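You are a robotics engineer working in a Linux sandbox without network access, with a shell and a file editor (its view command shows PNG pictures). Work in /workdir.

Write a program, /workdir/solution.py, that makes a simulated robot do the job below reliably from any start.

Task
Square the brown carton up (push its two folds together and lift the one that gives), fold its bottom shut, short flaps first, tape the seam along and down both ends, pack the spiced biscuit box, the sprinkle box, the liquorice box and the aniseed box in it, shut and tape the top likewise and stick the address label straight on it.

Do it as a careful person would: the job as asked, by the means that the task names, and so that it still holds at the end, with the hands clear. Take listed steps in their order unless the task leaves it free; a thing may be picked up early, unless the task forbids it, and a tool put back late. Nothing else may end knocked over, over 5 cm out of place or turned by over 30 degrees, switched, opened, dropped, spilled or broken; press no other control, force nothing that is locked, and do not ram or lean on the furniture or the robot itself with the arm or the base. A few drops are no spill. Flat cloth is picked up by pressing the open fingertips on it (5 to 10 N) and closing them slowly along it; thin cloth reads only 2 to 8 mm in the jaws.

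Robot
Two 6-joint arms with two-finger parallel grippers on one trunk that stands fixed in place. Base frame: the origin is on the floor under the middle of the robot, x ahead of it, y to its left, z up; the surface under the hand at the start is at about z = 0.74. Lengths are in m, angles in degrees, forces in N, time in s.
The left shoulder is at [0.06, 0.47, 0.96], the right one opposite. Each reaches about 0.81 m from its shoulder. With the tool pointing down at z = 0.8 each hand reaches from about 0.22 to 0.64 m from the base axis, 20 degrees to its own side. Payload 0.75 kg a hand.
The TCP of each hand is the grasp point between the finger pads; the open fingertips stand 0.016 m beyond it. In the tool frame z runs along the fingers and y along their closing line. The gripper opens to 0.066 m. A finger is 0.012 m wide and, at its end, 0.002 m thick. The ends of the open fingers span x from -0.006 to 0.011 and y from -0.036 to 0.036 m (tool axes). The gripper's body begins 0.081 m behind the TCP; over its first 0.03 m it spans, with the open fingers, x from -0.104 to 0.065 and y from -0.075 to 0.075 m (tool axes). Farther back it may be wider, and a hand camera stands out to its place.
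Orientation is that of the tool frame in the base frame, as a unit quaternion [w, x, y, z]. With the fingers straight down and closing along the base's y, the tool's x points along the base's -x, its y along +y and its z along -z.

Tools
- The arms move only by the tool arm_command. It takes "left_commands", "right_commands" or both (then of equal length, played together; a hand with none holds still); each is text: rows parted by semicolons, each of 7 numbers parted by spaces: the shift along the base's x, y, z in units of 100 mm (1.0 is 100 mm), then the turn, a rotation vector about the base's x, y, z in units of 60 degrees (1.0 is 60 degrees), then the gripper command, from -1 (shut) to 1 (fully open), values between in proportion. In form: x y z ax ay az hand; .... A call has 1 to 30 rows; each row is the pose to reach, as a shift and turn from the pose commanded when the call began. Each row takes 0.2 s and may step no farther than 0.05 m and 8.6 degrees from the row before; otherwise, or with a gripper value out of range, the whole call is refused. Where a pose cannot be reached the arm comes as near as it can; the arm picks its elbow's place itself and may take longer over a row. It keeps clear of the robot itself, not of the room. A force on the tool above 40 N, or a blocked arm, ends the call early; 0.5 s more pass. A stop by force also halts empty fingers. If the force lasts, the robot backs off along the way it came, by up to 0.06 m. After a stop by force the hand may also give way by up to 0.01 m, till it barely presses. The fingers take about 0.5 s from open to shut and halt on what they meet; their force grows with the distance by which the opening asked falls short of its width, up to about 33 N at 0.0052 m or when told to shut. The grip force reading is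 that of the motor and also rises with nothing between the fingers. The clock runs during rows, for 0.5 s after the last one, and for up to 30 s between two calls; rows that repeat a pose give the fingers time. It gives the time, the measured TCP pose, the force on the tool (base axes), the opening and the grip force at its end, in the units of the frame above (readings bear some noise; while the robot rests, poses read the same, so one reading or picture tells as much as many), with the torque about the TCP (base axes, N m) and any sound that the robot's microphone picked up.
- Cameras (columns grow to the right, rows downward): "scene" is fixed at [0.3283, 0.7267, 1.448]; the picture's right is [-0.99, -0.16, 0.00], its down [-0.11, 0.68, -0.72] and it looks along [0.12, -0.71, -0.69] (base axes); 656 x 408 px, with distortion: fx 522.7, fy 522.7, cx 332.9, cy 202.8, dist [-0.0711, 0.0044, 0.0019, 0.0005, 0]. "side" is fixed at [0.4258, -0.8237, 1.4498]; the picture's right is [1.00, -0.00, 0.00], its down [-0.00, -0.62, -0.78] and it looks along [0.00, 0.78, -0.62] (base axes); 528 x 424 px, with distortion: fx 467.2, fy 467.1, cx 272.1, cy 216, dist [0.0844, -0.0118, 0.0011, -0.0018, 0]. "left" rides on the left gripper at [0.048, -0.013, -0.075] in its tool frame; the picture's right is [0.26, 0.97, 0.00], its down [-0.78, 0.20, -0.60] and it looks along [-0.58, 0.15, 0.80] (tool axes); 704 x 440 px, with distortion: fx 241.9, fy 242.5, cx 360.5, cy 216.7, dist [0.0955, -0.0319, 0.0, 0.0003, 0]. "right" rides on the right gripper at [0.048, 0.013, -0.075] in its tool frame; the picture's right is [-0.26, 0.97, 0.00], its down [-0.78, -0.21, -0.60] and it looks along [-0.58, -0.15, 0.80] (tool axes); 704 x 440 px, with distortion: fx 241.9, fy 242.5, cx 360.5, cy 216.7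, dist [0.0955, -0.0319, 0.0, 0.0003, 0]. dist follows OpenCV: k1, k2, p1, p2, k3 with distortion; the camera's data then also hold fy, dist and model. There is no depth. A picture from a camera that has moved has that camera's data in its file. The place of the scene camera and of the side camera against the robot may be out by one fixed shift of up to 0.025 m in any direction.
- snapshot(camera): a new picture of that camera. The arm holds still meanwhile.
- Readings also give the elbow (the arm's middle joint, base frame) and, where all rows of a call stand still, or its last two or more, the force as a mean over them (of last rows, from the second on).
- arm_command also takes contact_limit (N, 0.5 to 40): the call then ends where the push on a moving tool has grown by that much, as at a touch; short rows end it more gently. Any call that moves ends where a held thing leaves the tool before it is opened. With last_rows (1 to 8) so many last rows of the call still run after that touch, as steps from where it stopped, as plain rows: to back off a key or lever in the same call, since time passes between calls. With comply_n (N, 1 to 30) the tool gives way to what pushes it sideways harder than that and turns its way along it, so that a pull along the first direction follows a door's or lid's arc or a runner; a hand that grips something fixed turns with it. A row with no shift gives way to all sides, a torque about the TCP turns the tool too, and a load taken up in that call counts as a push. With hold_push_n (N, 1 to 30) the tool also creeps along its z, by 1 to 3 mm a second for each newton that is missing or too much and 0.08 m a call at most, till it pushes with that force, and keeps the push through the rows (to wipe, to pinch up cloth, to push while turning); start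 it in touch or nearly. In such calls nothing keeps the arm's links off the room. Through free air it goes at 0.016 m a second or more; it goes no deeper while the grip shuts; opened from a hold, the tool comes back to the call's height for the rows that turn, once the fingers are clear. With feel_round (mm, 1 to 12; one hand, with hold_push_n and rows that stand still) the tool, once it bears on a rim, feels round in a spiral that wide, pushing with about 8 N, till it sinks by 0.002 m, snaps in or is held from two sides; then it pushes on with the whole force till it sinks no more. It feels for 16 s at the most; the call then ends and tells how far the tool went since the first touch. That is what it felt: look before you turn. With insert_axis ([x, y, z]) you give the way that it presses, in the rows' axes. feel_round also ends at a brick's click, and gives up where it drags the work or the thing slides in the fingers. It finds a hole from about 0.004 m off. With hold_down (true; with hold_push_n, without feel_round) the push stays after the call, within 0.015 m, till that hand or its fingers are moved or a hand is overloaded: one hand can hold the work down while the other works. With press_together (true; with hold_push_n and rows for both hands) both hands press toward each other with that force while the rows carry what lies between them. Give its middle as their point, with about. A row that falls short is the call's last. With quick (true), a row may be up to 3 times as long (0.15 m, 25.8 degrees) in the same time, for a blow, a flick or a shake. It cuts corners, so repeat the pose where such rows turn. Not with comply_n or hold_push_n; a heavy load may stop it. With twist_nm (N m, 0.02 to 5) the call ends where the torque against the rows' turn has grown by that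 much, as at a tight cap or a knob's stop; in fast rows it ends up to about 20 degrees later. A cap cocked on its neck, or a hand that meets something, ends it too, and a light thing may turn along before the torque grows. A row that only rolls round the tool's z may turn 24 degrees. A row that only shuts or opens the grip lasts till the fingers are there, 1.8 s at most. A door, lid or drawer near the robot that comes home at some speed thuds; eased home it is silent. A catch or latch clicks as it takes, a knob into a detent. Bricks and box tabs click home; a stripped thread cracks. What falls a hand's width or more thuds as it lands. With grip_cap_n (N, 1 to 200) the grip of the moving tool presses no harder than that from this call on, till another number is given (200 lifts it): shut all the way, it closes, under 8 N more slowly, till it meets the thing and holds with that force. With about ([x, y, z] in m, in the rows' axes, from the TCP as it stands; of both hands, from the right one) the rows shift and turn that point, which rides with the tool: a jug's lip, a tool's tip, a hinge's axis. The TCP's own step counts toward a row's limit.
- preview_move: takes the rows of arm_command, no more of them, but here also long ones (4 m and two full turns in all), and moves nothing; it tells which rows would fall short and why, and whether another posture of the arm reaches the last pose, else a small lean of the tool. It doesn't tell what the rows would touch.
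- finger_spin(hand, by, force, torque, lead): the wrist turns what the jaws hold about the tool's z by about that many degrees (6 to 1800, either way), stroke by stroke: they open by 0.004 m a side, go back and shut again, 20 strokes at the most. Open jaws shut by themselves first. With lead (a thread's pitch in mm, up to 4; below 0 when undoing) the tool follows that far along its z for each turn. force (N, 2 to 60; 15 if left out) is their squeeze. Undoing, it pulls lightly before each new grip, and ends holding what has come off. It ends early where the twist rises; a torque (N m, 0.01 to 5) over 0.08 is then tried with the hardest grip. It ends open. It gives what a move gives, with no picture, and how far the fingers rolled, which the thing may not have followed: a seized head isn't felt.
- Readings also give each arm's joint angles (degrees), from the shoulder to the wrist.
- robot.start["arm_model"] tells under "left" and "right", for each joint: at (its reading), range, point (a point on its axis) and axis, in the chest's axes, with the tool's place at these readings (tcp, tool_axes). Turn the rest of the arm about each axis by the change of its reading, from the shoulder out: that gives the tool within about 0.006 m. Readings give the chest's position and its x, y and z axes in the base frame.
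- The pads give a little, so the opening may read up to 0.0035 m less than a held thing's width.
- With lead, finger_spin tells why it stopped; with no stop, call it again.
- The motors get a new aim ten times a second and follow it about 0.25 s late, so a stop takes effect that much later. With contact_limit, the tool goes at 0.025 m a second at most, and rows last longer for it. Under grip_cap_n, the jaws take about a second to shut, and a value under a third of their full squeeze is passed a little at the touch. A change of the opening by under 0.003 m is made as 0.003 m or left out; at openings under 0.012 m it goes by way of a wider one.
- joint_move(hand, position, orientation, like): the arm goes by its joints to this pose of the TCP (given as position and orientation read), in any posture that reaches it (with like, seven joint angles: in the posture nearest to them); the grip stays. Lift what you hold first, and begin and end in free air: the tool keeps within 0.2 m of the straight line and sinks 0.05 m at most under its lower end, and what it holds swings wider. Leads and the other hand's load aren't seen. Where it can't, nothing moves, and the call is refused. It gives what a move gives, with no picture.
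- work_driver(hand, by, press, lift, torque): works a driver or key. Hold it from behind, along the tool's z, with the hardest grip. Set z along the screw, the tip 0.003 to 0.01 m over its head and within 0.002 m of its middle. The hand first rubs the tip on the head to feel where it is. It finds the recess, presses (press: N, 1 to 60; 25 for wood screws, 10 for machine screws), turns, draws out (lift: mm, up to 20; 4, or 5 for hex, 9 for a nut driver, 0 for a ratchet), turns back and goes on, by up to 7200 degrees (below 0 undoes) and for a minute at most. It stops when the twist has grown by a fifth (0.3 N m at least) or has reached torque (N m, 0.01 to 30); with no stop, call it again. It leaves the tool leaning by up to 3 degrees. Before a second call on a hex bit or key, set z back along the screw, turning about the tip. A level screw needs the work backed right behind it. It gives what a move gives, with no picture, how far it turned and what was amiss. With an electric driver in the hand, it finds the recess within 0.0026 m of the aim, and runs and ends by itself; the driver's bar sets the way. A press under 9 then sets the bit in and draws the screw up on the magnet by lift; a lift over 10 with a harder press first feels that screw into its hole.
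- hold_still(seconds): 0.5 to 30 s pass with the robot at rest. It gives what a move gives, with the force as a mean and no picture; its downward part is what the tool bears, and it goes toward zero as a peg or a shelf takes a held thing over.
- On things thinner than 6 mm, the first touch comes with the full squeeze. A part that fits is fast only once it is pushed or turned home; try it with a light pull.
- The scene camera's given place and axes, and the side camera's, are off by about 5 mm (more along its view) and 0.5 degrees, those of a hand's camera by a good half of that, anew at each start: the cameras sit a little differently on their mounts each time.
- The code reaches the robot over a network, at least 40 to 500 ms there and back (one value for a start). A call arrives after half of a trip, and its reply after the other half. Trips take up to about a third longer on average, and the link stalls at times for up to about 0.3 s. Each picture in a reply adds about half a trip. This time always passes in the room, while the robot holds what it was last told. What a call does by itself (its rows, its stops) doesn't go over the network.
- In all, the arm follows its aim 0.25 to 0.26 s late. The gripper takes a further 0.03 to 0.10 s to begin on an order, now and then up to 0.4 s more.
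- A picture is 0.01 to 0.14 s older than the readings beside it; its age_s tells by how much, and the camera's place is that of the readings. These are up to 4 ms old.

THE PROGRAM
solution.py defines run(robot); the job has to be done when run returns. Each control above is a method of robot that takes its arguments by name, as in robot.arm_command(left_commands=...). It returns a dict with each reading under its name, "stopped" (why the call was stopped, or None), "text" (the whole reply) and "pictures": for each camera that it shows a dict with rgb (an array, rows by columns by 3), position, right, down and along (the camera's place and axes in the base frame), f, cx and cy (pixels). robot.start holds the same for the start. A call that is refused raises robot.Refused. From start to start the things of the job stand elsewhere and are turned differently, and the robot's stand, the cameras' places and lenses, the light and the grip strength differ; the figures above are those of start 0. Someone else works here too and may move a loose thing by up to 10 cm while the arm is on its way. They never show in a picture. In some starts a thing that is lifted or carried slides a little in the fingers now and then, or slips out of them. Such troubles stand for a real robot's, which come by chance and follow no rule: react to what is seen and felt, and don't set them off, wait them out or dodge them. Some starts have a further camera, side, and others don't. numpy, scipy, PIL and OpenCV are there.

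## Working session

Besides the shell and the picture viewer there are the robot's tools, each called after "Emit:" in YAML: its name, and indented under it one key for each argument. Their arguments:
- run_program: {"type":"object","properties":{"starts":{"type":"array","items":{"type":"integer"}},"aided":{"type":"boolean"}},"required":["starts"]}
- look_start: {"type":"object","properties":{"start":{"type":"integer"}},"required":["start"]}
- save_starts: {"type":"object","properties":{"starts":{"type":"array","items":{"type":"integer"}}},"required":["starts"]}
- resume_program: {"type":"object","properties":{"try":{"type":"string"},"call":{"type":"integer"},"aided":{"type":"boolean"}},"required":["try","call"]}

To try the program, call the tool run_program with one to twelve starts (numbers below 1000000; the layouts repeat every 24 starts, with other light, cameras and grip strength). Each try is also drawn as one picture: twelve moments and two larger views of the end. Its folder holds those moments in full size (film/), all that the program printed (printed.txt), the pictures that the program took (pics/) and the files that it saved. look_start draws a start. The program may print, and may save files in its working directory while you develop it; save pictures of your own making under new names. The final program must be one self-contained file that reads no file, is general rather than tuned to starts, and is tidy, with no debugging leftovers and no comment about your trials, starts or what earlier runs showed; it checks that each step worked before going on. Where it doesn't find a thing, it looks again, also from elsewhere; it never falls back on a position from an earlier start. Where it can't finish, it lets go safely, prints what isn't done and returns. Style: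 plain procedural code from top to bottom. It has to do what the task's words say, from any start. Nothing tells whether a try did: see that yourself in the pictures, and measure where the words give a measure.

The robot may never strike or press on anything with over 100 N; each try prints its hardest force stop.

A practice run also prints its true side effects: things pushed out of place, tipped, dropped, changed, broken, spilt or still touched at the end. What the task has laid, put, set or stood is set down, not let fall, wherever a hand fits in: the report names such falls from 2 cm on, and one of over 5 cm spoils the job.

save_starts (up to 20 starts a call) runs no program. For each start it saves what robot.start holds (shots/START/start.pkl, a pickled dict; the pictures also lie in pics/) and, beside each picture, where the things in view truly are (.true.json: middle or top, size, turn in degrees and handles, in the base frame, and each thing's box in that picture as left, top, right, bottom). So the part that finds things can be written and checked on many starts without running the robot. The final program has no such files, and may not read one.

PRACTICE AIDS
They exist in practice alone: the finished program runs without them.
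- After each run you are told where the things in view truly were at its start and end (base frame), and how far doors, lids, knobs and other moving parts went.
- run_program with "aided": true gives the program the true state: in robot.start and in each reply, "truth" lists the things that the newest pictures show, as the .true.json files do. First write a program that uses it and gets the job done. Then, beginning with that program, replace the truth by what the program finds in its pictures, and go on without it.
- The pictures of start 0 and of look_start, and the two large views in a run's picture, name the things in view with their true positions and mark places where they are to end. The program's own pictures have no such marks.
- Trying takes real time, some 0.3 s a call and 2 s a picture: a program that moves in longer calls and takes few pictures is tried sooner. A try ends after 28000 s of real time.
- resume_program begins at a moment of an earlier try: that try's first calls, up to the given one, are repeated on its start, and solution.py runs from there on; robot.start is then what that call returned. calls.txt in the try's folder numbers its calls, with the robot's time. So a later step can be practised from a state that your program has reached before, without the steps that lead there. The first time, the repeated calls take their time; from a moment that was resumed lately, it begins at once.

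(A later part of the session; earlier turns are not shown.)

```bash
cd /workdir && cat src/turn.py src/kin.py | head -270; python3 sh.py 153:1044 4 0.5 film
```

```text
# Sliding the carton and turning it over

END, SIDE = LONG / 2 + CARD, SHORT / 2 + CARD


def on_corners(E, gap, far):
    """Both hands with open fingers astride two opposite upright edges of the carton E, one of them at a far edge."""
    goals, end_wall = {}, rz(np.radians(S['maybe'][0][1][3]))[:, 0]
    for h, m in MIRROR.items():
        t, height, x = (np.radians(58), 0.005, 1) if h == far else (np.radians(64), 0.03, -1)
        out = unit(x * end_wall - [0, m, 0])
        edge, depth = x * SIDE * end_wall + [0, -m * END, height], OPEN / 2 * abs(out[1] / out[0])
        M = frame(-out * np.cos(t) - UP * np.sin(t), x=-UP)
        goals[h] = E @ pose(edge + out * (gap - depth) - M @ [-0.003, 0, 0.016], M)
    return goals


def around_carton(E, gap, far):
    """The hands on two opposite edges of the carton or, where neither can reach a far edge, on its end walls."""
    if far:
        return on_corners(E, gap, far)
    return pinching(E @ pose([-0.02, 0, 0.03]), 12, np.interp(gap, [-0.003, 0.015, 0.05], [-0.018, 0.01, 0.03]))


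def shove(E, goal):
    """Slides the carton from E toward a goal, as far as the hands reach with one hold of it."""
    for share, far in itertools.product((1, 0.7, 0.4), (*HANDS, None)):
        end = between(E, goal, share)
        way = [around_carton(between(E, end, s), -0.003, far) for s in np.linspace(0, 1, 7)]
        before = around_carton(E, 0.05, far)
        if all(postures(h, s[h]) for h in HANDS for s in (before, *way)):
            break
    travel(before, E[2, 3] + 0.15, {h: [s[h] for s in way] for h in HANDS}, left_grip=OPEN, right_grip=OPEN)
    settle(before, 0.003)
    check_carton()
    expect(end, S['maybe'][0][1][3], *S['maybe'][0][1][4:].reshape(2, 4))
    go(around_carton(E, 0.015, far), dict(way[0], step=0.007), rest=1)
    dprint('caged %s %.1f' % (far, share))
    go(*way[1:], step=0.015, turn=6, rest=2)
    dprint('shoved')
    go(dict(around_carton(end, 0.015, far), step=0.007), around_carton(end, 0.05, far))


def pinching(F, tilt, gap):
    """Both hands with open fingertips end-on at the end walls of a carton, on the y axis of F."""
    goals, t = {}, np.radians(tilt)
    for h in HANDS:
        M = frame(-OUT[h] * np.cos(t) - UP * np.sin(t), x=-UP)
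        goals[h] = F @ pose(OUT[h] * (END + gap) - M @ [0, 0, 0.016], M)
    return goals


def rolled(place, angle, lift=0.0):
    """The carton over a place on the table, rolled by an angle from standing on its bottom."""
    M = ry(np.radians(angle))
    corners = np.array([(x, 0, z) for x in (-SIDE, SIDE) for z in (-TOP, RIM + FLAP)]) @ M.T
    return place @ pose([-corners[:, 0].mean(), 0, lift - corners[:, 2].min()], M)


def quarter_roll(start, end, first, last, point, outcome):
    """Pinches the carton at a point of its end walls and rolls it from one angle and place to another."""
    way = []
    for s in np.linspace(0, 1, 13):
        angle = first + (last - first) * np.clip(1.2 * s - 0.1, 0, 1)
        C = rolled(between(start, end, s), angle, np.interp(s, [0, 0.1, 0.85, 1], [0, 0.03, 0.03, -0.002]))
        way.append((C @ pose(point, ry(np.radians(-last))), np.interp(s, [0.5, 1], [0, 15])))
    stations = [pinching(*w, gap) for w, gap in zip(way, [-0.018] * 10 + [-0.016, -0.014, -0.013])]
    travel(pinching(*way[0], 0.03), 1.0, {h: [s[h] for s in stations] for h in HANDS}, left_grip=0.056, right_grip=0.056)
    settle(pinching(*way[0], 0.03), 0.003)
    check_carton()
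    expect(*outcome)
    go(pinching(*way[0], 0.01), dict(stations[0], step=0.007), rest=1)
    dprint('pinched')
    go(*stations[1:], step=0.015, turn=6, rest=2)
    dprint('carried')
    go(dict(pinching(way[-1][0], 20, 0.008), step=0.007), pinching(way[-1][0], 25, 0.035))


def bring_to(name, tolerance):
    """True if the upright carton stands at a station; else it is shoved there."""
    E = watch()[0]
    if apart(E, station(name, E[2, 3])) < tolerance:
        return True
    shove(E, station(name, E[2, 3]))
    return False


def turn_over():
    """Rolls the carton from its top flaps on to its side, and from there on to its taped bottom."""
    E, goal = watch()[0], station('pack')
    start = shifted(E, (TABLE - E[2, 3]) * UP)
    if E[2, 3] == TALL and bring_to('turn', 0.025):
        quarter_roll(start, goal, 180, 90, [-0.035, 0, -0.005], (goal @ pose([(TOP - RIM - FLAP) / 2, 0, 0]), 90, FOLDED, STRAIGHT))
    elif E[2, 3] == TABLE:
        quarter_roll(start @ pose([(RIM + FLAP - TOP) / 2, 0, 0]), goal, 90, 0, [-0.045, 0, 0.032],
                     (station('pack', SQUAT), 0, STRAIGHT, FOLDED))
    return E[2, 3] == SQUAT
"""Erects a carton, packs four boxes in it, tapes it shut and labels it.

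The job is the list JOB at the end. Each of its steps looks, acts on what it sees and is called again until a look shows it done.
Poses are 4 x 4 matrices in the base frame; h names a hand. An upright carton's frame E has y along its seam and z up.
"""
import functools
import itertools

import cv2
import numpy as np
from scipy.ndimage import gaussian_filter1d
from scipy.spatial.transform import Rotation as Rot

# Geometry

UP = np.array([0.0, 0.0, 1.0])
TABLE = 0.74


def unit(v):
    v = np.asarray(v, float)
    return v / np.linalg.norm(v)


def rotvec(M):
    return np.degrees(Rot.from_matrix(M).as_rotvec())


def from_quat(q):
    return Rot.from_quat([q[1], q[2], q[3], q[0]]).as_matrix()


def frame(z, x):
    """The axes whose z is given and whose x lies as near as may be to a direction."""
    z = unit(z)
    x = unit(np.asarray(x, float) - z * np.dot(x, z))
    return np.column_stack([x, np.cross(z, x), z])


def pose(p, M=None):
    T = np.eye(4)
    T[:3, 3] = p
    if M is not None:
        T[:3, :3] = M
    return T


def shifted(T, d):
    return pose(T[:3, 3] + np.asarray(d, float), T[:3, :3])


def inv(T):
    return pose(-T[:3, :3].T @ T[:3, 3], T[:3, :3].T)


def at(T, p):
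    return np.asarray(p, float) @ T[:3, :3].T + T[:3, 3]


def between(A, B, s):
    turn = cv2.Rodrigues(np.radians(rotvec(B[:3, :3] @ A[:3, :3].T)) * s)[0]
    return pose(A[:3, 3] + s * (B[:3, 3] - A[:3, 3]), turn @ A[:3, :3])


def yaw_of(T):
    return np.degrees(np.arctan2(T[1, 0], T[0, 0]))


def apart(A, B):
    """How far two poses differ at the most, for points within 0.12 m of them."""
    return np.linalg.norm((A - B)[:3, 3]) + 0.12 * np.radians(np.linalg.norm(rotvec(A[:3, :3].T @ B[:3, :3])))


def rx(a):
    c, s = np.cos(a), np.sin(a)
    return np.array([[1, 0, 0], [0, c, -s], [0, s, c]])


def ry(a):
    c, s = np.cos(a), np.sin(a)
    return np.array([[c, 0, s], [0, 1, 0], [-s, 0, c]])


def rz(a):
    c, s = np.cos(a), np.sin(a)
    return np.array([[c, -s, 0], [s, c, 0], [0, 0, 1]])


def small_pose(x):
    """A pose from a shift in mm and a rotation vector in degrees."""
    return pose(np.asarray(x[:3]) / 1000, cv2.Rodrigues(np.radians(x[3:6]))[0])


def ramp(v, a, b):
    return np.clip((v - a) / (b - a), 0, 1)


def level_pose(x, y, yaw, z=TABLE):
    return pose([x, y, z], rz(np.radians(yaw)))


def distance_to(solid, points):
    """How far points lie outside a cuboid, given by the pose of its base's middle and its size."""
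    B, size = solid
    return (np.abs(at(inv(B), points) - [0, 0, size[2] / 2]) - np.array(size) / 2).max(-1)


def cuboid(xs, ys, zs):
    corners = np.array(list(itertools.product(xs, ys, zs)), float)
    return corners[[[0, 1, 3, 2], [4, 5, 7, 6], [0, 1, 5, 4], [2, 3, 7, 6], [0, 2, 6, 4], [1, 3, 7, 5]]]


def lattice(xs, ys, zs, n=4):
    return np.array(list(itertools.product(*[np.linspace(*r, n) for r in (xs, ys, zs)])))


# The arms' kinematics

SHOULDER = {'left': np.array([0.06, 0.47, 0.96]), 'right': np.array([0.06, -0.47, 0.96])}
MIRROR = {'left': -1.0, 'right': 1.0}
JOINT_LO = np.array([-175.0, -104.0, 2.0, -175.0, -105.0, -175.0])
JOINT_HI = np.array([175.0, 70.0, 157.0, 175.0, 126.0, 175.0])
TOOL_IN_FLANGE = np.array([[0, 0, 1.0], [0, 1, 0], [-1, 0, 0]])
UPPER_ARM = np.array([0.05955, 0, 0.3])
FOREARM, HAND = 0.3, 0.2


def fk(h, q, chain=False):
    """The hand's pose for six joint angles; with chain, the places of elbow and wrist too."""
    m = MIRROR[h]
    a = np.radians(q)
    R2 = rz(m * a[0]) @ ry(a[1])
    elbow = SHOULDER[h] + R2 @ UPPER_ARM
    R3 = R2 @ ry(a[2] - np.pi / 2)
    wrist = elbow + R3[:, 0] * FOREARM
    R6 = R3 @ rx(m * a[3]) @ ry(a[4]) @ rx(m * a[5])
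    T = pose(wrist + R6[:, 0] * HAND, R6 @ TOOL_IN_FLANGE)
    return (T, elbow, wrist) if chain else T


def ik(h, T):
    """Joint solutions (elbow up, facing forward), the usual wrist posture first."""
    m = MIRROR[h]
    w = T[:3, 3] - T[:3, 2] * HAND - SHOULDER[h]
    d, r, l1 = np.linalg.norm(w), np.hypot(w[0], w[1]), np.linalg.norm(UPPER_ARM)
    if not 0.1 < d < l1 + FOREARM - 0.002:
        return []
    yaw = np.arctan2(w[1], w[0])
    rise = np.arctan2(w[2], r) + np.arccos((l1 * l1 + d * d - FOREARM ** 2) / (2 * l1 * d))
    q2 = np.arctan2(UPPER_ARM[2], UPPER_ARM[0]) - rise
    pitch = -np.arctan2(w[2] - l1 * np.sin(rise), r - l1 * np.cos(rise))
    W = (rz(yaw) @ ry(pitch)).T @ T[:3, :3] @ TOOL_IN_FLANGE.T
    out = []
    for s in (1, -1):
        q5 = s * np.arccos(np.clip(W[0, 0], -1, 1))
        q4 = np.arctan2(s * W[1, 0], -s * W[2, 0])
        q6 = np.arctan2(s * W[0, 1], s * W[0, 2])
        q = np.degrees([m * yaw, q2, pitch - q2 + np.pi / 2, m * q4, q5, m * q6])
        if np.all(q > JOINT_LO) and np.all(q < JOINT_HI):
            out.append(q)
    return out
12
```

View /workdir/v/a.png

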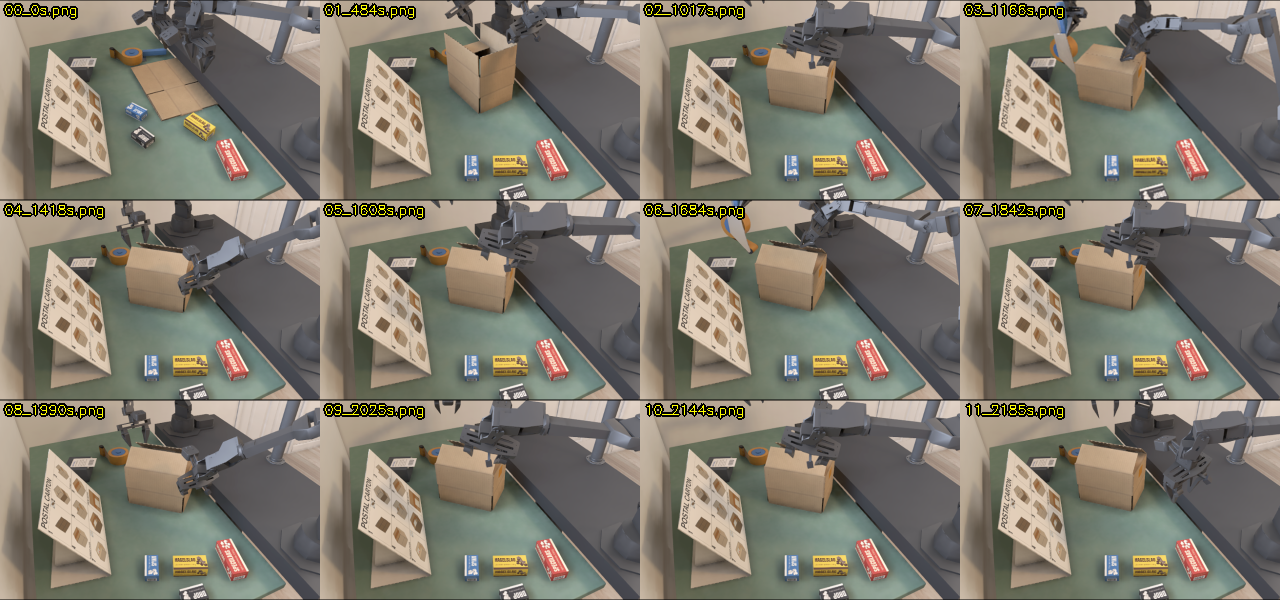

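```bash
cd /workdir && awk '/== 8 /{f=1} /== 9 /{f=0} f' runs/153_start1044/log.txt | cut -c1-200 | awk '$1>=334 && $1<=480' | head -110
```

```text
334   pressed | C[330 -159 876] y-43 t90 w88 L90 R90 F90 B90 F[-3  4 18][-2 -1 -5]
336    . 1 -149 -76 | -4 -146 -81 | 13 -158 -82 | 330 -159 F-5 M0.03 
337    . 3 -151 -74 | -2 -147 -79 | 14 -158 -80 | 330 -159 F-5 M0.03 
338    . 5 -131 -74 | 1 -130 -84 | 17 -142 -86 | 330 -159 F-5 M0.05 
339    . 4 -127 -74 | 0 -130 -84 | 18 -142 -85 | 330 -160 F-4 M-0.01 
340    . 4 -123 -74 | -0 -130 -83 | 18 -141 -84 | 330 -160 F-5 M-0.14 
341    . 4 -119 -74 | 0 -130 -83 | 17 -141 -84 | 330 -160 F-5 M-0.18 
342    . 4 -115 -74 | -0 -129 -83 | 17 -141 -84 | 330 -160 F-5 M-0.33 
343    . 4 -111 -74 | -1 -128 -83 | 17 -142 -85 | 330 -160 F-4 M-0.37 
344    . 5 -107 -74 | -1 -127 -83 | 18 -141 -85 | 330 -160 F-5 M-0.51 
345    . 5 -103 -74 | -0 -127 -83 | 18 -142 -85 | 330 -160 F-5 M-0.61 
346    . 5 -99 -74 | -0 -124 -83 | 17 -142 -86 | 330 -160 F-5 M-0.63 
347    . 6 -95 -74 | -0 -122 -83 | 18 -141 -86 | 330 -160 F-5 M-0.68 
348    . 6 -95 -24 | -3 -118 -37 | 16 -142 -43 | 330 -160 F-8 M-0.74 rip
349    . 8 -95 7 | -1 -118 -7 | 19 -141 -13 | 330 -160 F-8 M-0.73 
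350    . 8 -96 14 | 2 -116 2 | 21 -141 -4 | 330 -160 F-7 M-0.68 
351    . 7 -97 21 | 1 -110 12 | 20 -135 6 | 330 -160 F-7 M-0.34 
352    . 7 -98 28 | 1 -100 17 | 23 -112 14 | 330 -160 F-7 M-0.00 
353    . 7 -90 28 | 1 -90 17 | 24 -104 13 | 330 -160 F-2 M0.05 
354    . 6 -90 20 | 2 -89 14 | 24 -101 10 | 330 -160 F-2 M0.12 
355    . 4 -88 16 | 3 -89 13 | 24 -102 10 | 330 -160 F1 M0.18 
356    . 3 -86 12 | 3 -87 13 | 25 -98 11 | 330 -160 F2 M0.24 
357    . 1 -84 8 | 1 -85 13 | 25 -96 11 | 330 -160 F4 M0.35 
358    . 0 -82 4 | 2 -84 12 | 25 -95 11 | 330 -160 F5 M0.43 
359    . -1 -38 4 | 3 -40 12 | 25 -50 11 | 330 -160 F5 M0.36 
362    . -3 22 4 | 1 20 13 | 25 10 11 | 330 -160 F4 M0.30 snap
363    . -3 82 4 | -0 82 13 | 26 72 11 | 330 -160 F3 M0.45 
364    . -3 82 8 | -2 81 13 | 22 73 11 | 330 -159 F-1 M0.01 
365    . -2 82 12 | -5 79 12 | 17 69 13 | 331 -159 F-2 M0.03 
366    . 0 84 8 | -1 80 11 | 21 71 12 | 331 -159 F-1 M-0.20 
367    . 1 86 4 | -0 81 11 | 21 70 12 | 331 -159 F1 M-0.50 
375    . 0 114 4 | 0 109 10 | 20 99 11 | 331 -159 F1 M-0.55 
376    . -0 118 4 | -0 112 10 | 22 102 11 | 331 -159 F1 M-0.56 
377    . -0 122 4 | 0 115 9 | 21 105 11 | 331 -159 F2 M-0.53 
378    . -0 126 4 | -1 123 9 | 20 113 11 | 331 -159 F0 M-0.30 
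379    . 0 130 3 | -2 129 6 | 18 120 7 | 331 -159 F-1 M-0.19 
380    . 1 134 0 | -3 140 -2 | 18 131 -2 | 331 -159 F-3 M0.26 
381    . 3 138 -8 | -3 143 -16 | 18 133 -17 | 331 -159 F-5 M0.31 
382    . 5 128 -8 | -0 140 -24 | 21 131 -24 | 331 -159 F-6 M0.48 
383    . 5 123 -8 | -1 139 -23 | 21 131 -25 | 331 -159 F-5 M0.61 rip
384    . 5 118 -8 | -1 138 -24 | 21 131 -26 | 331 -159 F-4 M0.70 
385    . 6 118 -34 | 1 138 -41 | 22 132 -45 | 331 -159 F-2 M0.66 rip
386    . 5 118 -68 | 1 137 -76 | 24 131 -79 | 331 -159 F-1 M0.70 
387    . 4 122 -46 | -1 136 -63 | 18 131 -69 | 331 -159 F-8 M0.72 
388    . 5 122 -45 | -2 135 -60 | 19 131 -66 | 331 -159 F-4 M0.46 
389    . 6 122 -44 | -1 135 -59 | 19 133 -65 | 331 -159 F-6 M0.47 snap
390    . 6 122 -43 | 1 138 -54 | 20 136 -60 | 331 -159 F-5 M0.42 
391    . 6 162 -38 | 1 162 -44 | 23 157 -49 | 331 -159 F-5 M0.24 
405   watch q0.92 tall [382 -92] y50 a-3 [54 52 74 80] ERR -7 -1 y1.0 | C[332 -152 876] y-40 t90 w89 L88 R88 F51 B53 F[-2  1 -2][-6  1 -4]
408   cover 0.00 30 5 | C[332 -152 876] y-40 t90 w89 L88 R88 F51 B53 F[ 3 -1  0][-9 -1 -4]
413   watch q0.92 tall [382 -91] y50 a-3 [54 53 75 82] ERR -7 -1 y0.8 | C[332 -152 876] y-40 t90 w89 L88 R88 F51 B53 F[-7  2 -3][7 0 2]
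418   search tape gun 0.95 | C[332 -152 876] y-40 t90 w89 L88 R88 F51 B53 F[-5  2 -1][5 1 2]
423   gun 0.86 6 | C[332 -152 876] y-40 t90 w89 L88 R88 F51 B53 F[-4  1 -1][1 0 3]
427   grasp 22.0 | C[332 -152 876] y-40 t90 w89 L88 R88 F51 B53 F[-2  1 -1][-4 -1  3]
431   held 0.81 | C[332 -152 876] y-40 t90 w89 L88 R88 F51 B53 F[0 0 2][-7 -1 -7]
435   bare [0. 0. 0. 0.] | C[332 -152 876] y-40 t90 w89 L88 R88 F51 B53 F[0 0 2][-7 -1 -7]
441   astride | C[332 -151 876] y-40 t90 w89 L89 R89 F68 B72 F[ 2 -4  5][-4  0 -5]
449   pressed | C[331 -150 876] y-41 t90 w88 L90 R90 F90 B90 F[-3  0 18][-2  0 -4]
451    . 2 -148 -73 | -3 -146 -80 | 12 -157 -83 | 331 -151 F-5 M0.01 
452    . 4 -151 -72 | -1 -148 -78 | 15 -160 -81 | 331 -151 F-5 M0.00 
453    . 5 -131 -72 | -1 -129 -83 | 15 -140 -86 | 331 -151 F-5 M0.03 
454    . 5 -127 -72 | -0 -130 -82 | 15 -140 -85 | 331 -151 F-5 M-0.01 
455    . 5 -123 -72 | -0 -129 -82 | 15 -142 -86 | 331 -151 F-6 M-0.12 
456    . 5 -119 -72 | 0 -129 -82 | 16 -139 -84 | 331 -151 F-6 M-0.27 
457    . 5 -115 -72 | 0 -128 -82 | 16 -141 -85 | 331 -151 F-5 M-0.36 
458    . 5 -111 -72 | -0 -128 -82 | 15 -142 -85 | 331 -151 F-4 M-0.42 
459    . 5 -107 -72 | -1 -127 -82 | 14 -140 -85 | 331 -151 F-4 M-0.51 
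460    . 6 -103 -72 | 0 -126 -82 | 16 -143 -86 | 331 -151 F-5 M-0.62 
461    . 5 -99 -72 | -1 -124 -81 | 16 -142 -85 | 331 -151 F-4 M-0.63 
462    . 6 -95 -72 | -1 -123 -82 | 15 -140 -87 | 331 -151 F-5 M-0.70 
463    . 6 -91 -72 | 0 -119 -82 | 17 -140 -88 | 331 -151 F-5 M-0.71 
464    . 6 -91 -22 | -3 -113 -35 | 16 -142 -44 | 331 -151 F-7 M-0.69 
466    . 3 -149 -73 | -1 -149 -79 | 24 -160 -83 | 331 -151 F-5 M0.01 
467    . 3 -148 -73 | -1 -149 -78 | 23 -162 -83 | 331 -151 F-4 M0.07 
468    . 4 -128 -73 | -1 -129 -84 | 24 -142 -89 | 331 -151 F-5 M0.01 
469    . 5 -124 -73 | -1 -129 -84 | 22 -142 -90 | 331 -151 F-5 M-0.06 
470    . 6 -120 -73 | -1 -129 -84 | 22 -141 -90 | 331 -151 F-5 M-0.18 
471    . 6 -116 -73 | 0 -128 -85 | 24 -142 -90 | 331 -151 F-5 M-0.27 
472    . 6 -112 -73 | -1 -128 -84 | 22 -141 -89 | 331 -151 F-4 M-0.33 
473    . 7 -108 -73 | -0 -128 -85 | 23 -142 -90 | 331 -151 F-5 M-0.44 
474    . 7 -104 -73 | -1 -127 -84 | 24 -141 -89 | 331 -151 F-5 M-0.58 
475    . 7 -100 -73 | -1 -126 -83 | 23 -141 -89 | 331 -151 F-5 M-0.66 
476    . 7 -96 -73 | -0 -124 -83 | 24 -141 -90 | 331 -151 F-5 M-0.67 
477    . 7 -92 -73 | -0 -122 -84 | 24 -140 -91 | 331 -151 F-5 M-0.72 
478    . 7 -88 -73 | 0 -118 -83 | 24 -139 -91 | 331 -151 F-6 M-0.75 
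478 Trouble: the tape gun does not bear on the carton
```

```bash
cd /workdir && awk '/== 8 /{exit} !/^[0-9]+ +\. /' runs/153_start1044/log.txt | cut -c1-200 | head -120; cat src/dbg.py
```

```text
0 == 0 find the things t=0
26   agree [151, 55, 98, 104, 103, 73, 59, 29, 104, 122, 52, 69, 54, 61, 93, 73, 78, 67] | C[286 -36 742] y-90 t0 w2 L0 R-0~ F0 B0~ F[ 2 -4 -1][-6 -3 -4]
26   gauge -1 -3 -0.6
31   bare [0. 0. 0. 0.] | C[286 -36 742] y-90 t0 w2 L0~ R-0 F0~ B0 F[-4  2 -1][6 2 0]
35 == 1 make room round the spiced biscuit box t=60
35 == 2 make room round the sprinkle box t=60
40   box sprinkle box left 0.94 1 | C[286 -36 742] y-90 t0 w2 L0 R-0~ F0 B0~ F[ 1 -1  2][ 2  1 -1]
45   gripped 54.2 8.8 | C[286 -36 742] y-90 t0 w2 L0 R-0~ F0 B0~ F[0 0 5][ 2  0 -1]
50 == 3 make room round the liquorice box t=119
55   box liquorice box left 0.87 1 | C[286 -36 742] y-90 t0 w2 L0~ R-0~ F0~ B0~ F[ 1 -1  2][1 0 0]
60   gripped 49.1 8.9 | C[286 -36 742] y-90 t0 w2 L0~ R-0~ F0~ B0~ F[-7  4  1][1 1 0]
65 == 4 make room round the aniseed box t=149
70   box aniseed box left 0.86 2 | C[286 -36 742] y-90 t0 w2 L0 R-0~ F0~ B0~ F[ 0 -2  2][0 0 0]
74   gripped 44.2 8.6 | C[286 -36 742] y-90 t0 w2 L0~ R-0~ F0~ B0~ F[-2  3  3][0 1 1]
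79 == 5 square the carton up t=181
84   watch q0.90 lying [283 -38] y-0 a5 [-4 12  3 -5] ERR -1 2 y0.5 | C[286 -36 742] y-90 t0 w2 L0 R-0~ F0~ B0~ F[ 6 -4  1][4 0 0]
89   bare [0. 0. 0. 0.] | C[286 -36 742] y-90 t0 w2 L0 R-0~ F0 B0 F[ 1 -1  2][0 0 2]
98   dragged 0 12 | C[365 41 742] y-90 t0 w2 L0 R-0~ F0 B0 F[-6  0 14][-6 -9 14]
104   watch q0.94 lying [361 42] y-0 a4 [ 2  0 -1  7] ERR -4 5 y0.3 | C[366 41 742] y-90 t0 w2 L0~ R-0~ F0~ B0~ F[ 1  0 -2][ 1  1 -3]
111   bare [0. 0. 0. 0.] | C[366 41 742] y-90 t0 w2 L0 R-0 F0 B0~ F[1 0 2][2 0 2]
161   half | C[368 45 746] y-90 t1 w51 L-0 R-0 F0 B0~ F[ 5  0 -4][-3 -7  0]
164   103 | C[359 -89 747] y-90 t3 w103 L-0 R-0 F0~ B0 F[1 2 1][-5 -7  9]
166   142 | C[359 -65 742] y-89 t0 w135 L-0~ R-0 F0 B0 F[ 1  0 -2][1 0 3]
174   watch q0.87 lying [354 -71] y1 a80 [-2  0 -3 -1] ERR -4 -4 y0.2 | C[359 -63 742] y-89 t0 w79 L-0 R-0 F0~ B0 F[-6  3 -2][-5  1 -2]
174 == 6 stand the carton on end t=350
179   bare [0. 0. 0. 0.] | C[359 -63 742] y-89 t0 w79 L-0 R-0~ F0 B0 F[-2  2 -1][-1  0  2]
180   flap 3.2 | C[344 -33 752] y-91 t6 w67 L-0 R-0~ F0 B-12 F[-2  1  0][ 0  0 -4]
187   watch q0.85 tall [340 -86] y18 a-14 [  6  -2   1 -14] ERR -7 -3 y1.0 | C[261 -87 876] y-72 t90 w75 L0 R-0 F0 B-0 F[ 1  0 -3][6 0 3]
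187 == 7 fold the bottom shut t=381
192   bare [0. 0. 0. 0.] | C[261 -87 876] y-72 t90 w75 L0 R-0 F0 B-0 F[ 0 -2  2][1 0 2]
196   grasp 2.5 | C[263 -81 876] y-70 t90 w72 L-0 R-0 F6 B-0 F[ 0 -2 12][2 0 1]
197   first | C[264 -80 876] y-70 t90 w76 L-0 R46 F-1 B-12 F[ 1  1 10][  0 -10  10]
198   R90 | C[262 -81 876] y-70 t90 w88 L-0 R81 F0 B-3 F[2 0 9][-3 -7  4]
199   Rmax | C[247 -87 876] y-78 t90 w86 L-0 R148 F0 B-4 F[ 2 -4  6][ 0 15  7]
201   TEXT left hand out of reach, approached as far as the arm can: row 1 (row 1: the arm can't take that pose from this posture; short by 0.0 m and 3.0 degrees) (array([ 67.,   8., 101.,  14.,  30.,
201 Trouble: a move was cut short: out of reach
212   watch q0.89 tall [356 -25] y-5 a-2 [ 1 -3 -6 87] ERR -6 -2 y0.6 | C[275 -9 876] y-95 t90 w88 L-1 R86 F1 B-3 F[-4  2 -2][-5  1 -3]
219   bare [0. 0. 0. 0.] | C[276 -9 876] y-98 t90 w88 L-1 R86 F1 B-2 F[-1  1 -2][-1 -2  2]
220   caged left 1.0 | C[276 -6 876] y-98 t90 w88 L-1 R86 F-0 B-1 F[11 -3  0][-6 -7  0]
221   shoved | C[274 -110 876] y-78 t90 w88 L0 R86 F-0 B-1 F[ 8 -3 -1][ 2  4 -2]
227   watch q0.83 tall [349 -100] y14 a-3 [ 2 -3  1 87] ERR -7 -3 y1.2 | C[272 -111 876] y-77 t90 w88 L0 R86 F-1 B-2 F[ 8 -3  2][-6  0 -3]
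232   bare [0. 0. 0. 0.] | C[272 -111 876] y-77 t90 w88 L0 R86 F-1 B-2 F[ 0 -2  3][1 0 2]
236   grasp 2.4 | C[271 -111 877] y-76 t90 w88 L0 R86 F2 B-2 F[ 2 -4  0][-1  0  1]
237   first | C[272 -113 876] y-76 t90 w88 L0 R86 F1 B-2 F[ 3 -4  2][-2 -3  0]
238   R90 | C[271 -113 876] y-76 t90 w88 L0 R86 F1 B-2 F[ 3 -4  0][-4 -4 -1]
239   Rmax | C[258 -117 877] y-83 t90 w86 L0 R145 F-0 B-4 F[ 3 -7  1][ 0 14  7]
241   Rrest | C[266 -114 876] y-77 t90 w88 L0 R101 F1 B-3 F[ 3 -6  0][5 4 1]
246   watch q0.86 tall [344 -102] y13 a-3 [ 0 -4  2 85] ERR -7 -1 y1.0 | C[266 -114 876] y-77 t90 w88 L0 R101 F1 B-3 F[-6  2 -4][ 1  0 -2]
251   bare [0. 0. 0. 0.] | C[266 -114 876] y-77 t90 w88 L0 R101 F1 B-3 F[ 1 -1  2][0 0 2]
253   grasp 2.4 | C[265 -114 876] y-77 t90 w88 L0 R98 F-0 B-3 F[-1  0  1][ 0 -1  4]
254   L | C[269 -116 877] y-79 t90 w88 L96 R89 F-3 B-3 F[ 1 -2  7][ 5  1 -1]
255   L | C[269 -116 877] y-79 t90 w88 L106 R87 F-3 B-3 F[-1  0  6][4 2 0]
256   near | C[263 -119 879] y-73 t90 w88 L116 R87 F44 B-3 F[3 2 0][-8 -5  6]
260   far 0 -2 13 | C[255 -125 876] y-67 t90 w90 L89 R89 F48 B84 F[0 1 8][-1 -1  2]
265   both | C[255 -121 876] y-68 t90 w89 L90 R90 F90 B90 F[ 0  3 13][-2  0  8]
267   rest | C[250 -131 876] y-63 t90 w89 L88 R88 F53 B53 F[ 0 -1 -4][ 4  2 -1]
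272   watch q0.91 tall [321 -96] y27 a-1 [54 53 82 84] ERR -6 -1 y0.6 | C[250 -131 876] y-63 t90 w89 L88 R88 F53 B53 F[ 2 -2 -2][-4  0 -2]


# ---- development only ----
import pickle, os, sys, traceback, time as _time
np.set_printoptions(precision=3, suppress=True, linewidth=200)
TR = {}
NCALL = [0]
_LOG = open('log.txt', 'w')
_print = print
def print(*a):
    _print(NCALL[0], *a, file=_LOG, flush=True)
_call = call
def call(name, **args):
    r = _call(name, **args)
    NCALL[0] += 1
    if r.get('heard') and any(k not in ('rip', 'snap') for k in str(r['heard']).replace(',', ' ').split()): print('  heard', r['heard'])
    if name in ('arm_command', 'joint_move'):
        if r['stopped']: print('  STOP', r['stopped'][:110])
        for l in r['text'].split('\n'):
            if not any(l.startswith(k) for k in ('stop', 'heard', 'time', 'left_', 'right_', 'chest', 'left joints', 'right joints')): print('  TEXT', l[:200], *[(read_joints(h).round(), S['q'][h].round()) for h in HANDS if h in l])
    for t in r.get('truth', []) or []:
        o = TR.get(t['name'])
        if o and 'centre' in t and ('box' in t['name'] or t['name'] in ('brown carton', 'blue tape gun', 'label feeder')):
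            d = np.linalg.norm(np.subtract(o['centre'], t['centre']))
            if d > 0.008 and t['name'].split()[-2] not in S.get('what', '') and not ('tape' in t['name'] and 'tape' in S.get('what', '')) and (t['name'] != 'brown carton' or 'room' in S.get('what', '') or 'find' in S.get('what', '')):
                print('  MOVED since', o['t'], t['name'][:14], o['centre'], t['centre'], o['yaw'], t['yaw'])
        TR[t['name']] = dict(t, t=NCALL[0])
    return r
def mark(name):
    pickle.dump({'S': {k: v for k, v in S.items() if k not in ('robot', 'read', 'views', 'watched', 'carried')}, 'n': NCALL[0], 'TR': TR}, open('mark_%s.pkl' % name, 'wb'))
def ang(n):
    t = TR.get('brown carton ' + n)
    return '?' if t is None else '%.0f' % t['now'] + ('' if t['t'] == NCALL[0] else '~')
def mm(v): return ' '.join('%.0f' % x for x in np.array(v) * 1000)
def fl():
    if 'brown carton' not in TR: return ''
    c = TR['brown carton']
    return 'C[%s] y%.0f t%.0f w%s ' % (mm(c['centre']), c['yaw'], c['tilt'], ang('left wall')) + ' '.join(k + ang(s + ' ' + S.get('end', 'bottom') + ' flap') for k, s in zip('LRFB', ('left', 'right', 'front', 'back')))
def ff(): return 'F%s%s' % (force('left').round().astype(int), force('right').round().astype(int))
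def dprint(n): print(' ', n, '|', fl(), ff())
def show(n, quiet=0): print('   .', n, 'w', ang('left wall'), ff())
def gauged(p): return at(S.get('gauge', np.eye(4)), p)
def st(aim):
    s = ''
    g = TR.get('blue tape gun')
    if g and g['t'] == NCALL[0]:
        c = gauged(g['centre']); T = tool('right') @ inv(ON_HANDLE)
        d = unit(c - gauged(g['handles'][0])); Z = unit(T[:3, 2] - d * (d @ T[:3, 2]))
        G = pose(c, frame(Z, x=rot(Z, -np.degrees(np.arctan2(0.0175, 0.0935))) @ d))
        s = mm(at(inv(S['E']), at(G, ROLLER)) - [0, 0, TOP])
    print('   .', mm(aim), '|', mm(roller(S['E'], tool('right'))), '|', s, '|', mm(TR['brown carton']['centre'][:2]) if TR else '', 'F%.0f' % force('right')[2], 'M%.2f' % (np.array(S['read']['right_ft_torque']) @ S['E'][:3, 0]), S['read'].get('heard') or '')
KEEP = []
_look = look
def look(c):
    v = _look(c)
    KEEP.append(dict({k: x for k, x in v.items() if k != 'rgb'}, TR=dict(TR), n=NCALL[0], tag=S.get('what'), maybe=list(S.get('maybe', [])), gauge=S.get('gauge')))
    return v
def keep(): pickle.dump(KEEP, open('views.pkl', 'wb'))
def rot(axis, deg):
    return cv2.Rodrigues(unit(axis) * np.radians(deg))[0]
```

```bash
cd /workdir && cat src/cam.py src/see.py
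```

```text
# Pictures

def make_view(pic):
    """A picture with its lens and its place (camera to base)."""
    K = np.array([[pic['f'], 0, pic['cx']], [0, pic.get('fy', pic['f']), pic['cy']], [0, 0, 1.0]])
    u, _, vt = np.linalg.svd(np.column_stack([pic['right'], pic['down'], pic['along']]))
    dist = np.zeros(5) if pic.get('dist') is None else np.array(pic['dist'], float)
    return {'rgb': np.ascontiguousarray(pic['rgb']), 'K': K, 'dist': dist, 'T': pose(pic['position'], u @ vt)}


def project(view, P, T=None):
    """Pixels of base points; NaN for points behind or far beside the camera."""
    c = at(inv(view['T'] if T is None else T), P)
    z = np.where(c[..., 2] > 0.01, c[..., 2], np.nan)
    x, y = c[..., 0] / z, c[..., 1] / z
    r2 = x * x + y * y
    r2 = np.where(r2 < 3.0, r2, np.nan)
    k1, k2, p1, p2, k3 = view['dist']
    g = 1 + r2 * (k1 + r2 * (k2 + r2 * k3))
    K = view['K']
    return np.stack([K[0, 0] * (x * g + 2 * p1 * x * y + p2 * (r2 + 2 * x * x)) + K[0, 2],
                     K[1, 1] * (y * g + p1 * (r2 + 2 * y * y) + 2 * p2 * x * y) + K[1, 2]], -1)


def sample(img, uv):
    m = np.nan_to_num(uv, nan=-9.0).astype(np.float32)
    return cv2.remap(img, m[..., 0], m[..., 1], cv2.INTER_LINEAR, borderValue=0)


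# Colours, edges and calibration

LONG, SHORT, DEEP, CARD = 0.24, 0.17, 0.101, 0.0035
FINGER = np.array([(x, y, z) for z, xs, ys in ((0.018, (-0.008, 0.011), (-0.002, 0.005)),
                                                (-0.035, (-0.011, 0.028), (-0.002, 0.026)),
                                                (-0.062, (-0.014, 0.034), (-0.002, 0.036)))
                   for x in xs for y in ys])
LENS = {h: pose([0.048, 0.013 * m, -0.075], frame([-0.577, -0.1535 * m, 0.802], x=[-0.257 * m, 0.966, 0]))
        for h, m in MIRROR.items()}


def clear_of_fingers(view):
    """1 where a picture isn't covered by the fingers of its own hand."""
    mask = np.ones(view['rgb'].shape[:2], np.uint8)
    if view['camera'] in HANDS:
        for side in (1, -1):
            c = at(inv(LENS[view['camera']]), (FINGER + [0, view['opening'] / 2, 0]) * [1, side, 1])
            uv = c[:, :2] / np.maximum(c[:, 2:], 0.004) * 1.04 * view['K'][0, 0] + view['K'][:2, 2]
            cv2.fillConvexPoly(mask, cv2.convexHull(uv.astype(np.int32)), 0)
    return cv2.erode(mask, np.ones((11, 11), np.uint8))


def colours(view):
    """Redness, yellowness and brightness of each pixel."""
    if 'colours' not in view:
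        f = cv2.GaussianBlur(view['rgb'].astype(np.float32), (0, 0), 0.8) + 4
        view['colours'] = np.log(f[..., 0] / f[..., 1]), np.log(f[..., 1] / f[..., 2]), f.max(2)
        view['clear'] = clear_of_fingers(view).astype(np.float32)
    return view['colours']


def card_colour(view):
    red, yellow, bright = colours(view)
    return (ramp(red, 0.0, 0.1) * ramp(red, 0.55, 0.45) * ramp(yellow, 0.1, 0.18) * ramp(yellow, 0.68, 0.55)
            * ramp(bright, 30, 50))


def glare(view):
    """Where a picture is overexposed, so that its colours tell nothing."""
    return ramp(cv2.GaussianBlur(view['rgb'][..., 0].astype(np.float32), (0, 0), 0.8), 235, 250)


def table_colour(view):
    red, yellow, bright = colours(view)
    return ramp(yellow / 2 - red, 0.05, 0.12) * ramp(red, 0.05, 0) * ramp(yellow, -0.1, -0.03) * ramp(bright, 18, 30) * (1 - glare(view))


def warmth(view):
    f = view['rgb'].astype(np.float32)
    return cv2.GaussianBlur(2 * f[..., 0] - f[..., 1] - f[..., 2], (0, 0), 0.6) / 100


def edge_samples(a, b, inward, spacing=0.006):
    """Points along an edge, each with a second point along it and a third inside its face."""
    a, b = np.array(a, float), np.array(b, float)
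    P = a + (b - a) * np.linspace(0.07, 0.93, max(3, int(np.linalg.norm(b - a) / spacing)))[:, None]
    return np.stack([P, P + 0.002 * unit(b - a), P + 0.002 * unit(inward)], 1)


def across_edges(view, samples):
    """The pixels of edge samples and the directions from them into their faces."""
    p, along, inside = np.moveaxis(project(view, samples), 1, 0)
    n = (along - p)[:, ::-1] * [-1, 1]
    return p, n * (np.sign(((inside - p) * n).sum(1)) / (np.linalg.norm(n, axis=1) + 1e-9))[:, None]


def find_edges(view, field, samples, reach, least=0.04):
    """Searches across each edge sample for the steepest rise of a field toward its inside."""
    p, n = across_edges(view, samples)
    s = np.arange(-reach - 3, reach + 3.01, 0.5)
    uv = p[:, None] + n[:, None] * s[:, None]
    seen = cv2.erode((sample(view['clear'], uv) > 0.99).astype(np.uint8), np.ones((1, 11), np.uint8), borderValue=0)
    rise = gaussian_filter1d(sample(field, uv), 1.5 if reach < 10 else 3, axis=1, order=1) * seen
    k = np.clip((rise * (1 - 0.4 * np.abs(s) / reach)).argmax(1), 1, len(s) - 2)
    i = np.arange(len(k))
    a, b, c = rise[i, k - 1], rise[i, k], rise[i, k + 1]
    good = np.flatnonzero((b > least) & (a > 0) & (c > 0))
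    at_s = s[k] + np.clip(0.25 * (a - c) / np.minimum(a - 2 * b + c, -1e-6), -0.25, 0.25)
    return good, (p + n * at_s[:, None])[good], n[good]


def edge_misses(view, P, found, T=None):
    good, uv, n = found
    return np.nan_to_num(((project(view, P[good], T) - uv) * n).sum(1), nan=50.0)


def descend(misses, x, scale):
    """Robust steps toward the least misses, for unknowns that are scaled by how doubtful they are."""
    for _ in range(3):
        r = np.concatenate(misses(x))
        J = np.array([np.concatenate(misses(x + d)) - r for d in np.eye(len(x)) * 0.01]).T / 0.01
        w = 1 / (1 + (r / scale) ** 2) / (4 * scale) ** 2
        x = x - np.linalg.solve(J.T @ (J * w[:, None]) + np.eye(len(x)), J.T @ (w * r) + x)
    return x


def flat_outline():
    """The upper outline of the flat carton, about the middle of its lower long wall."""
    low, high, a, d, c = 2 * CARD, 0.0132, LONG / 2, LONG / 2 - SHORT, -LONG / 2 - SHORT
    edges = [edge_samples([-0.05, a + 0.0005, low], [0.05, a + 0.0005, low], [0, -1, 0]),
             edge_samples([-0.05, c - 0.0005, high], [0.05, c - 0.0005, high], [0, 1, 0])]
    for s in (1, -1):
        edges += [edge_samples([s * 0.134, a - 0.003, low], [s * 0.134, d + 0.003, high], [-s, 0, 0]),
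                  edge_samples([s * 0.1372, d - 0.003, high], [s * 0.1372, c + 0.003, high], [-s, 0, 0]),
                  edge_samples([s * 0.055, a - 0.003, low], [s * 0.133, a - 0.003, low], [0, -1, 0]),
                  edge_samples([s * 0.055, c + 0.003, high], [s * 0.137, c + 0.003, high], [0, 1, 0])]
    return np.concatenate(edges)


def calibrate(views, place):
    """Fits the flat carton's place, joint offsets and camera mounts to pictures of its outline."""
    cameras = sorted({v['camera'] for v in views})
    outline, deck = flat_outline(), cuboid((-0.5, 0.18), (-1, 1), (0.86, 0.86))[-1:]
    spread = [60, 60, 20] + [1.2, 0.8, 0.8, 2.5, 2.5, 5, 7, 7, 0.7] * 2
    for camera in cameras:
        spread += [3.5, 3.5, 5, 0.3, 0.3, 0.3] if camera in HANDS else [15, 15, 15, 0.6, 0.6, 0.6]
    spread = np.array(spread)

    def unpack(x):
        x = x * spread
        C = level_pose(place[0] + x[0] / 1000, place[1] + x[1] / 1000, place[2] + x[2])
        return C, dict(zip(HANDS, x[3:21].reshape(2, 9))), dict(zip(cameras, x[21:].reshape(-1, 6)))

    def misses(x):
        C, offset, mount = unpack(x)
        P = at(C, outline[:, 0])
        return [edge_misses(v, P, f, camera_pose(v, offset.get(v['camera']), mount[v['camera']]))
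                for v, f in zip(views, found)]

    x = np.zeros(len(spread))
    for reach in (50, 35, 20, 10, 5, 3):
        C, offset, mount = unpack(x)
        found = []
        for v in views:
            v['T'] = camera_pose(v, offset.get(v['camera']), mount[v['camera']])
            coarse = card_colour(v) * (1 - table_colour(v))
            samples = at(C, outline)
            samples[~in_sight(v, samples[:, 0], deck)] = np.nan
            found.append(find_edges(v, coarse if reach > 8 else warmth(v), samples, reach))
        x = descend(misses, x, max(reach / 5, 0.5))
    agree = [int((np.abs(r) < 1).sum()) for r in misses(x)]
    dprint('agree %s' % agree)
    if np.percentile(agree, 25) < 30:
        raise RuntimeError('the pictures of the flat carton do not agree')
    return unpack(x)


CELL = 0.004
MAP_X, MAP_Y = np.meshgrid(np.arange(0.1, 0.9, CELL), np.arange(-0.76, 0.72, CELL))


def from_above(view, field, z):
    """A field of a picture laid out on a level over the table; 0 where it isn't seen."""
    colours(view)
    return sample(field * view['clear'], project(view, np.stack([MAP_X, MAP_Y, np.full(MAP_X.shape, z)], -1)))


def best_place(score, shape, reach, yaws, allowed=1):
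    """Where a shape (a function of x and y) fits a map best: (fit, x, y, yaw)."""
    n = int(reach / CELL)
    X, Y = np.meshgrid(np.arange(-n, n + 1) * CELL, np.arange(-n, n + 1) * CELL)
    best = (-9.0,)
    for yaw in yaws:
        c, s = np.cos(np.radians(yaw)), np.sin(np.radians(yaw))
        kernel = shape(c * X + s * Y, c * Y - s * X).astype(np.float32)
        fit = cv2.filter2D(score, -1, kernel / np.abs(kernel).sum(), borderType=cv2.BORDER_CONSTANT) * allowed
        k = fit.argmax()
        best = max(best, (fit.flat[k], MAP_X.flat[k], MAP_Y.flat[k], yaw))
    return best


def rectangle(length, width, rim):
    def shape(x, y):
        outside = np.maximum(np.abs(x) - length / 2, np.abs(y) - width / 2)
        return (outside < 0) - 1.0 * ((outside >= 0) & (outside < rim))
    return shape


def find_flat_carton(views):
    score = sum(from_above(v, card_colour(v) - table_colour(v), TABLE + 0.01) for v in views)
    fit, x, y, yaw = best_place(np.clip(score, -1, 1), rectangle(0.272, LONG + SHORT, 0.04), 0.31, range(-45, 46, 3))
    return (*at(level_pose(x, y, yaw), [0, SHORT / 2, 0])[:2], yaw) if fit > 0.4 else None


DOWN = frame(-UP, x=[-1, 0, 0])
REST = {h: pose([0.33, -0.3 * m, 1.03], frame([0, 0.15 * m, -1], x=[-0.3, -m, 0])) for h, m in MIRROR.items()}


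def clear_of_shoulder(h, place):
    """The place's x, or as much more as keeps a hand there off the arm's own base."""
    return max(place[0], SHOULDER[h][0] + np.sqrt(max(0.29 ** 2 - (place[1] - SHOULDER[h][1]) ** 2, 0)))


def survey_poses(h, target, count):
    """Poses on a hand's own side whose camera sees the target, as unlike in their joints as may be."""
    found = []
    for x in (0.28, 0.38, 0.47):
        for out in (0.17, 0.26):
            for z in (0.93, 1.04):
                place = np.array([x, target[1] - MIRROR[h] * out, z])
                place[0] = clear_of_shoulder(h, place)
                for roll in range(0, 360, 30):
                    for dip in (0, 20):
                        sight = frame(target - place - [0, 0, 0.05], x=rz(np.radians(roll))[:, 0]) @ rx(np.radians(-dip))
                        T = pose(place, sight @ LENS[h][:3, :3].T)
                        q = posture(h, T)
                        if q is not None and 15 < q[4] < 112 and abs(q[3]) < 80 and abs(q[5]) < 120 and T[2, 2] < -0.35:
                            found.append((q, T))
    Q = np.array([q for q, _ in found]) * [1.5, 1, 1, 1, 1, 0.6]
    chosen = [int(np.abs(Q - Q.mean(0)).sum(1).argmin())]
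    while len(chosen) < count:
        chosen.append(int(np.linalg.norm(Q[:, None] - Q[chosen], axis=2).min(1).argmax()))
    return [found[k][1] for k in sorted(chosen, key=lambda k: -Q[k, 5])]


def sighting(h, place, target, dip=15):
    """The handiest pose from which a hand's camera at a place sees the target clear of its fingers."""
    best, usual = (1e9, None), posture(h, REST[h])
    place = [clear_of_shoulder(h, place), *place[1:]]
    for roll in range(0, 360, 15):
        sight = frame(np.subtract(target, place), x=rz(np.radians(roll))[:, 0]) @ rx(np.radians(-dip))
        T = pose(place, sight) @ inv(LENS[h])
        q = posture(h, T)
        if q is not None and 12 < q[4] < 115:
            best = min(best, (np.abs(q - usual).sum() + 200 * T[2, 2], roll, T))
    return within_reach(h, pose(place, DOWN)) if best[-1] is None else best[-1]
```

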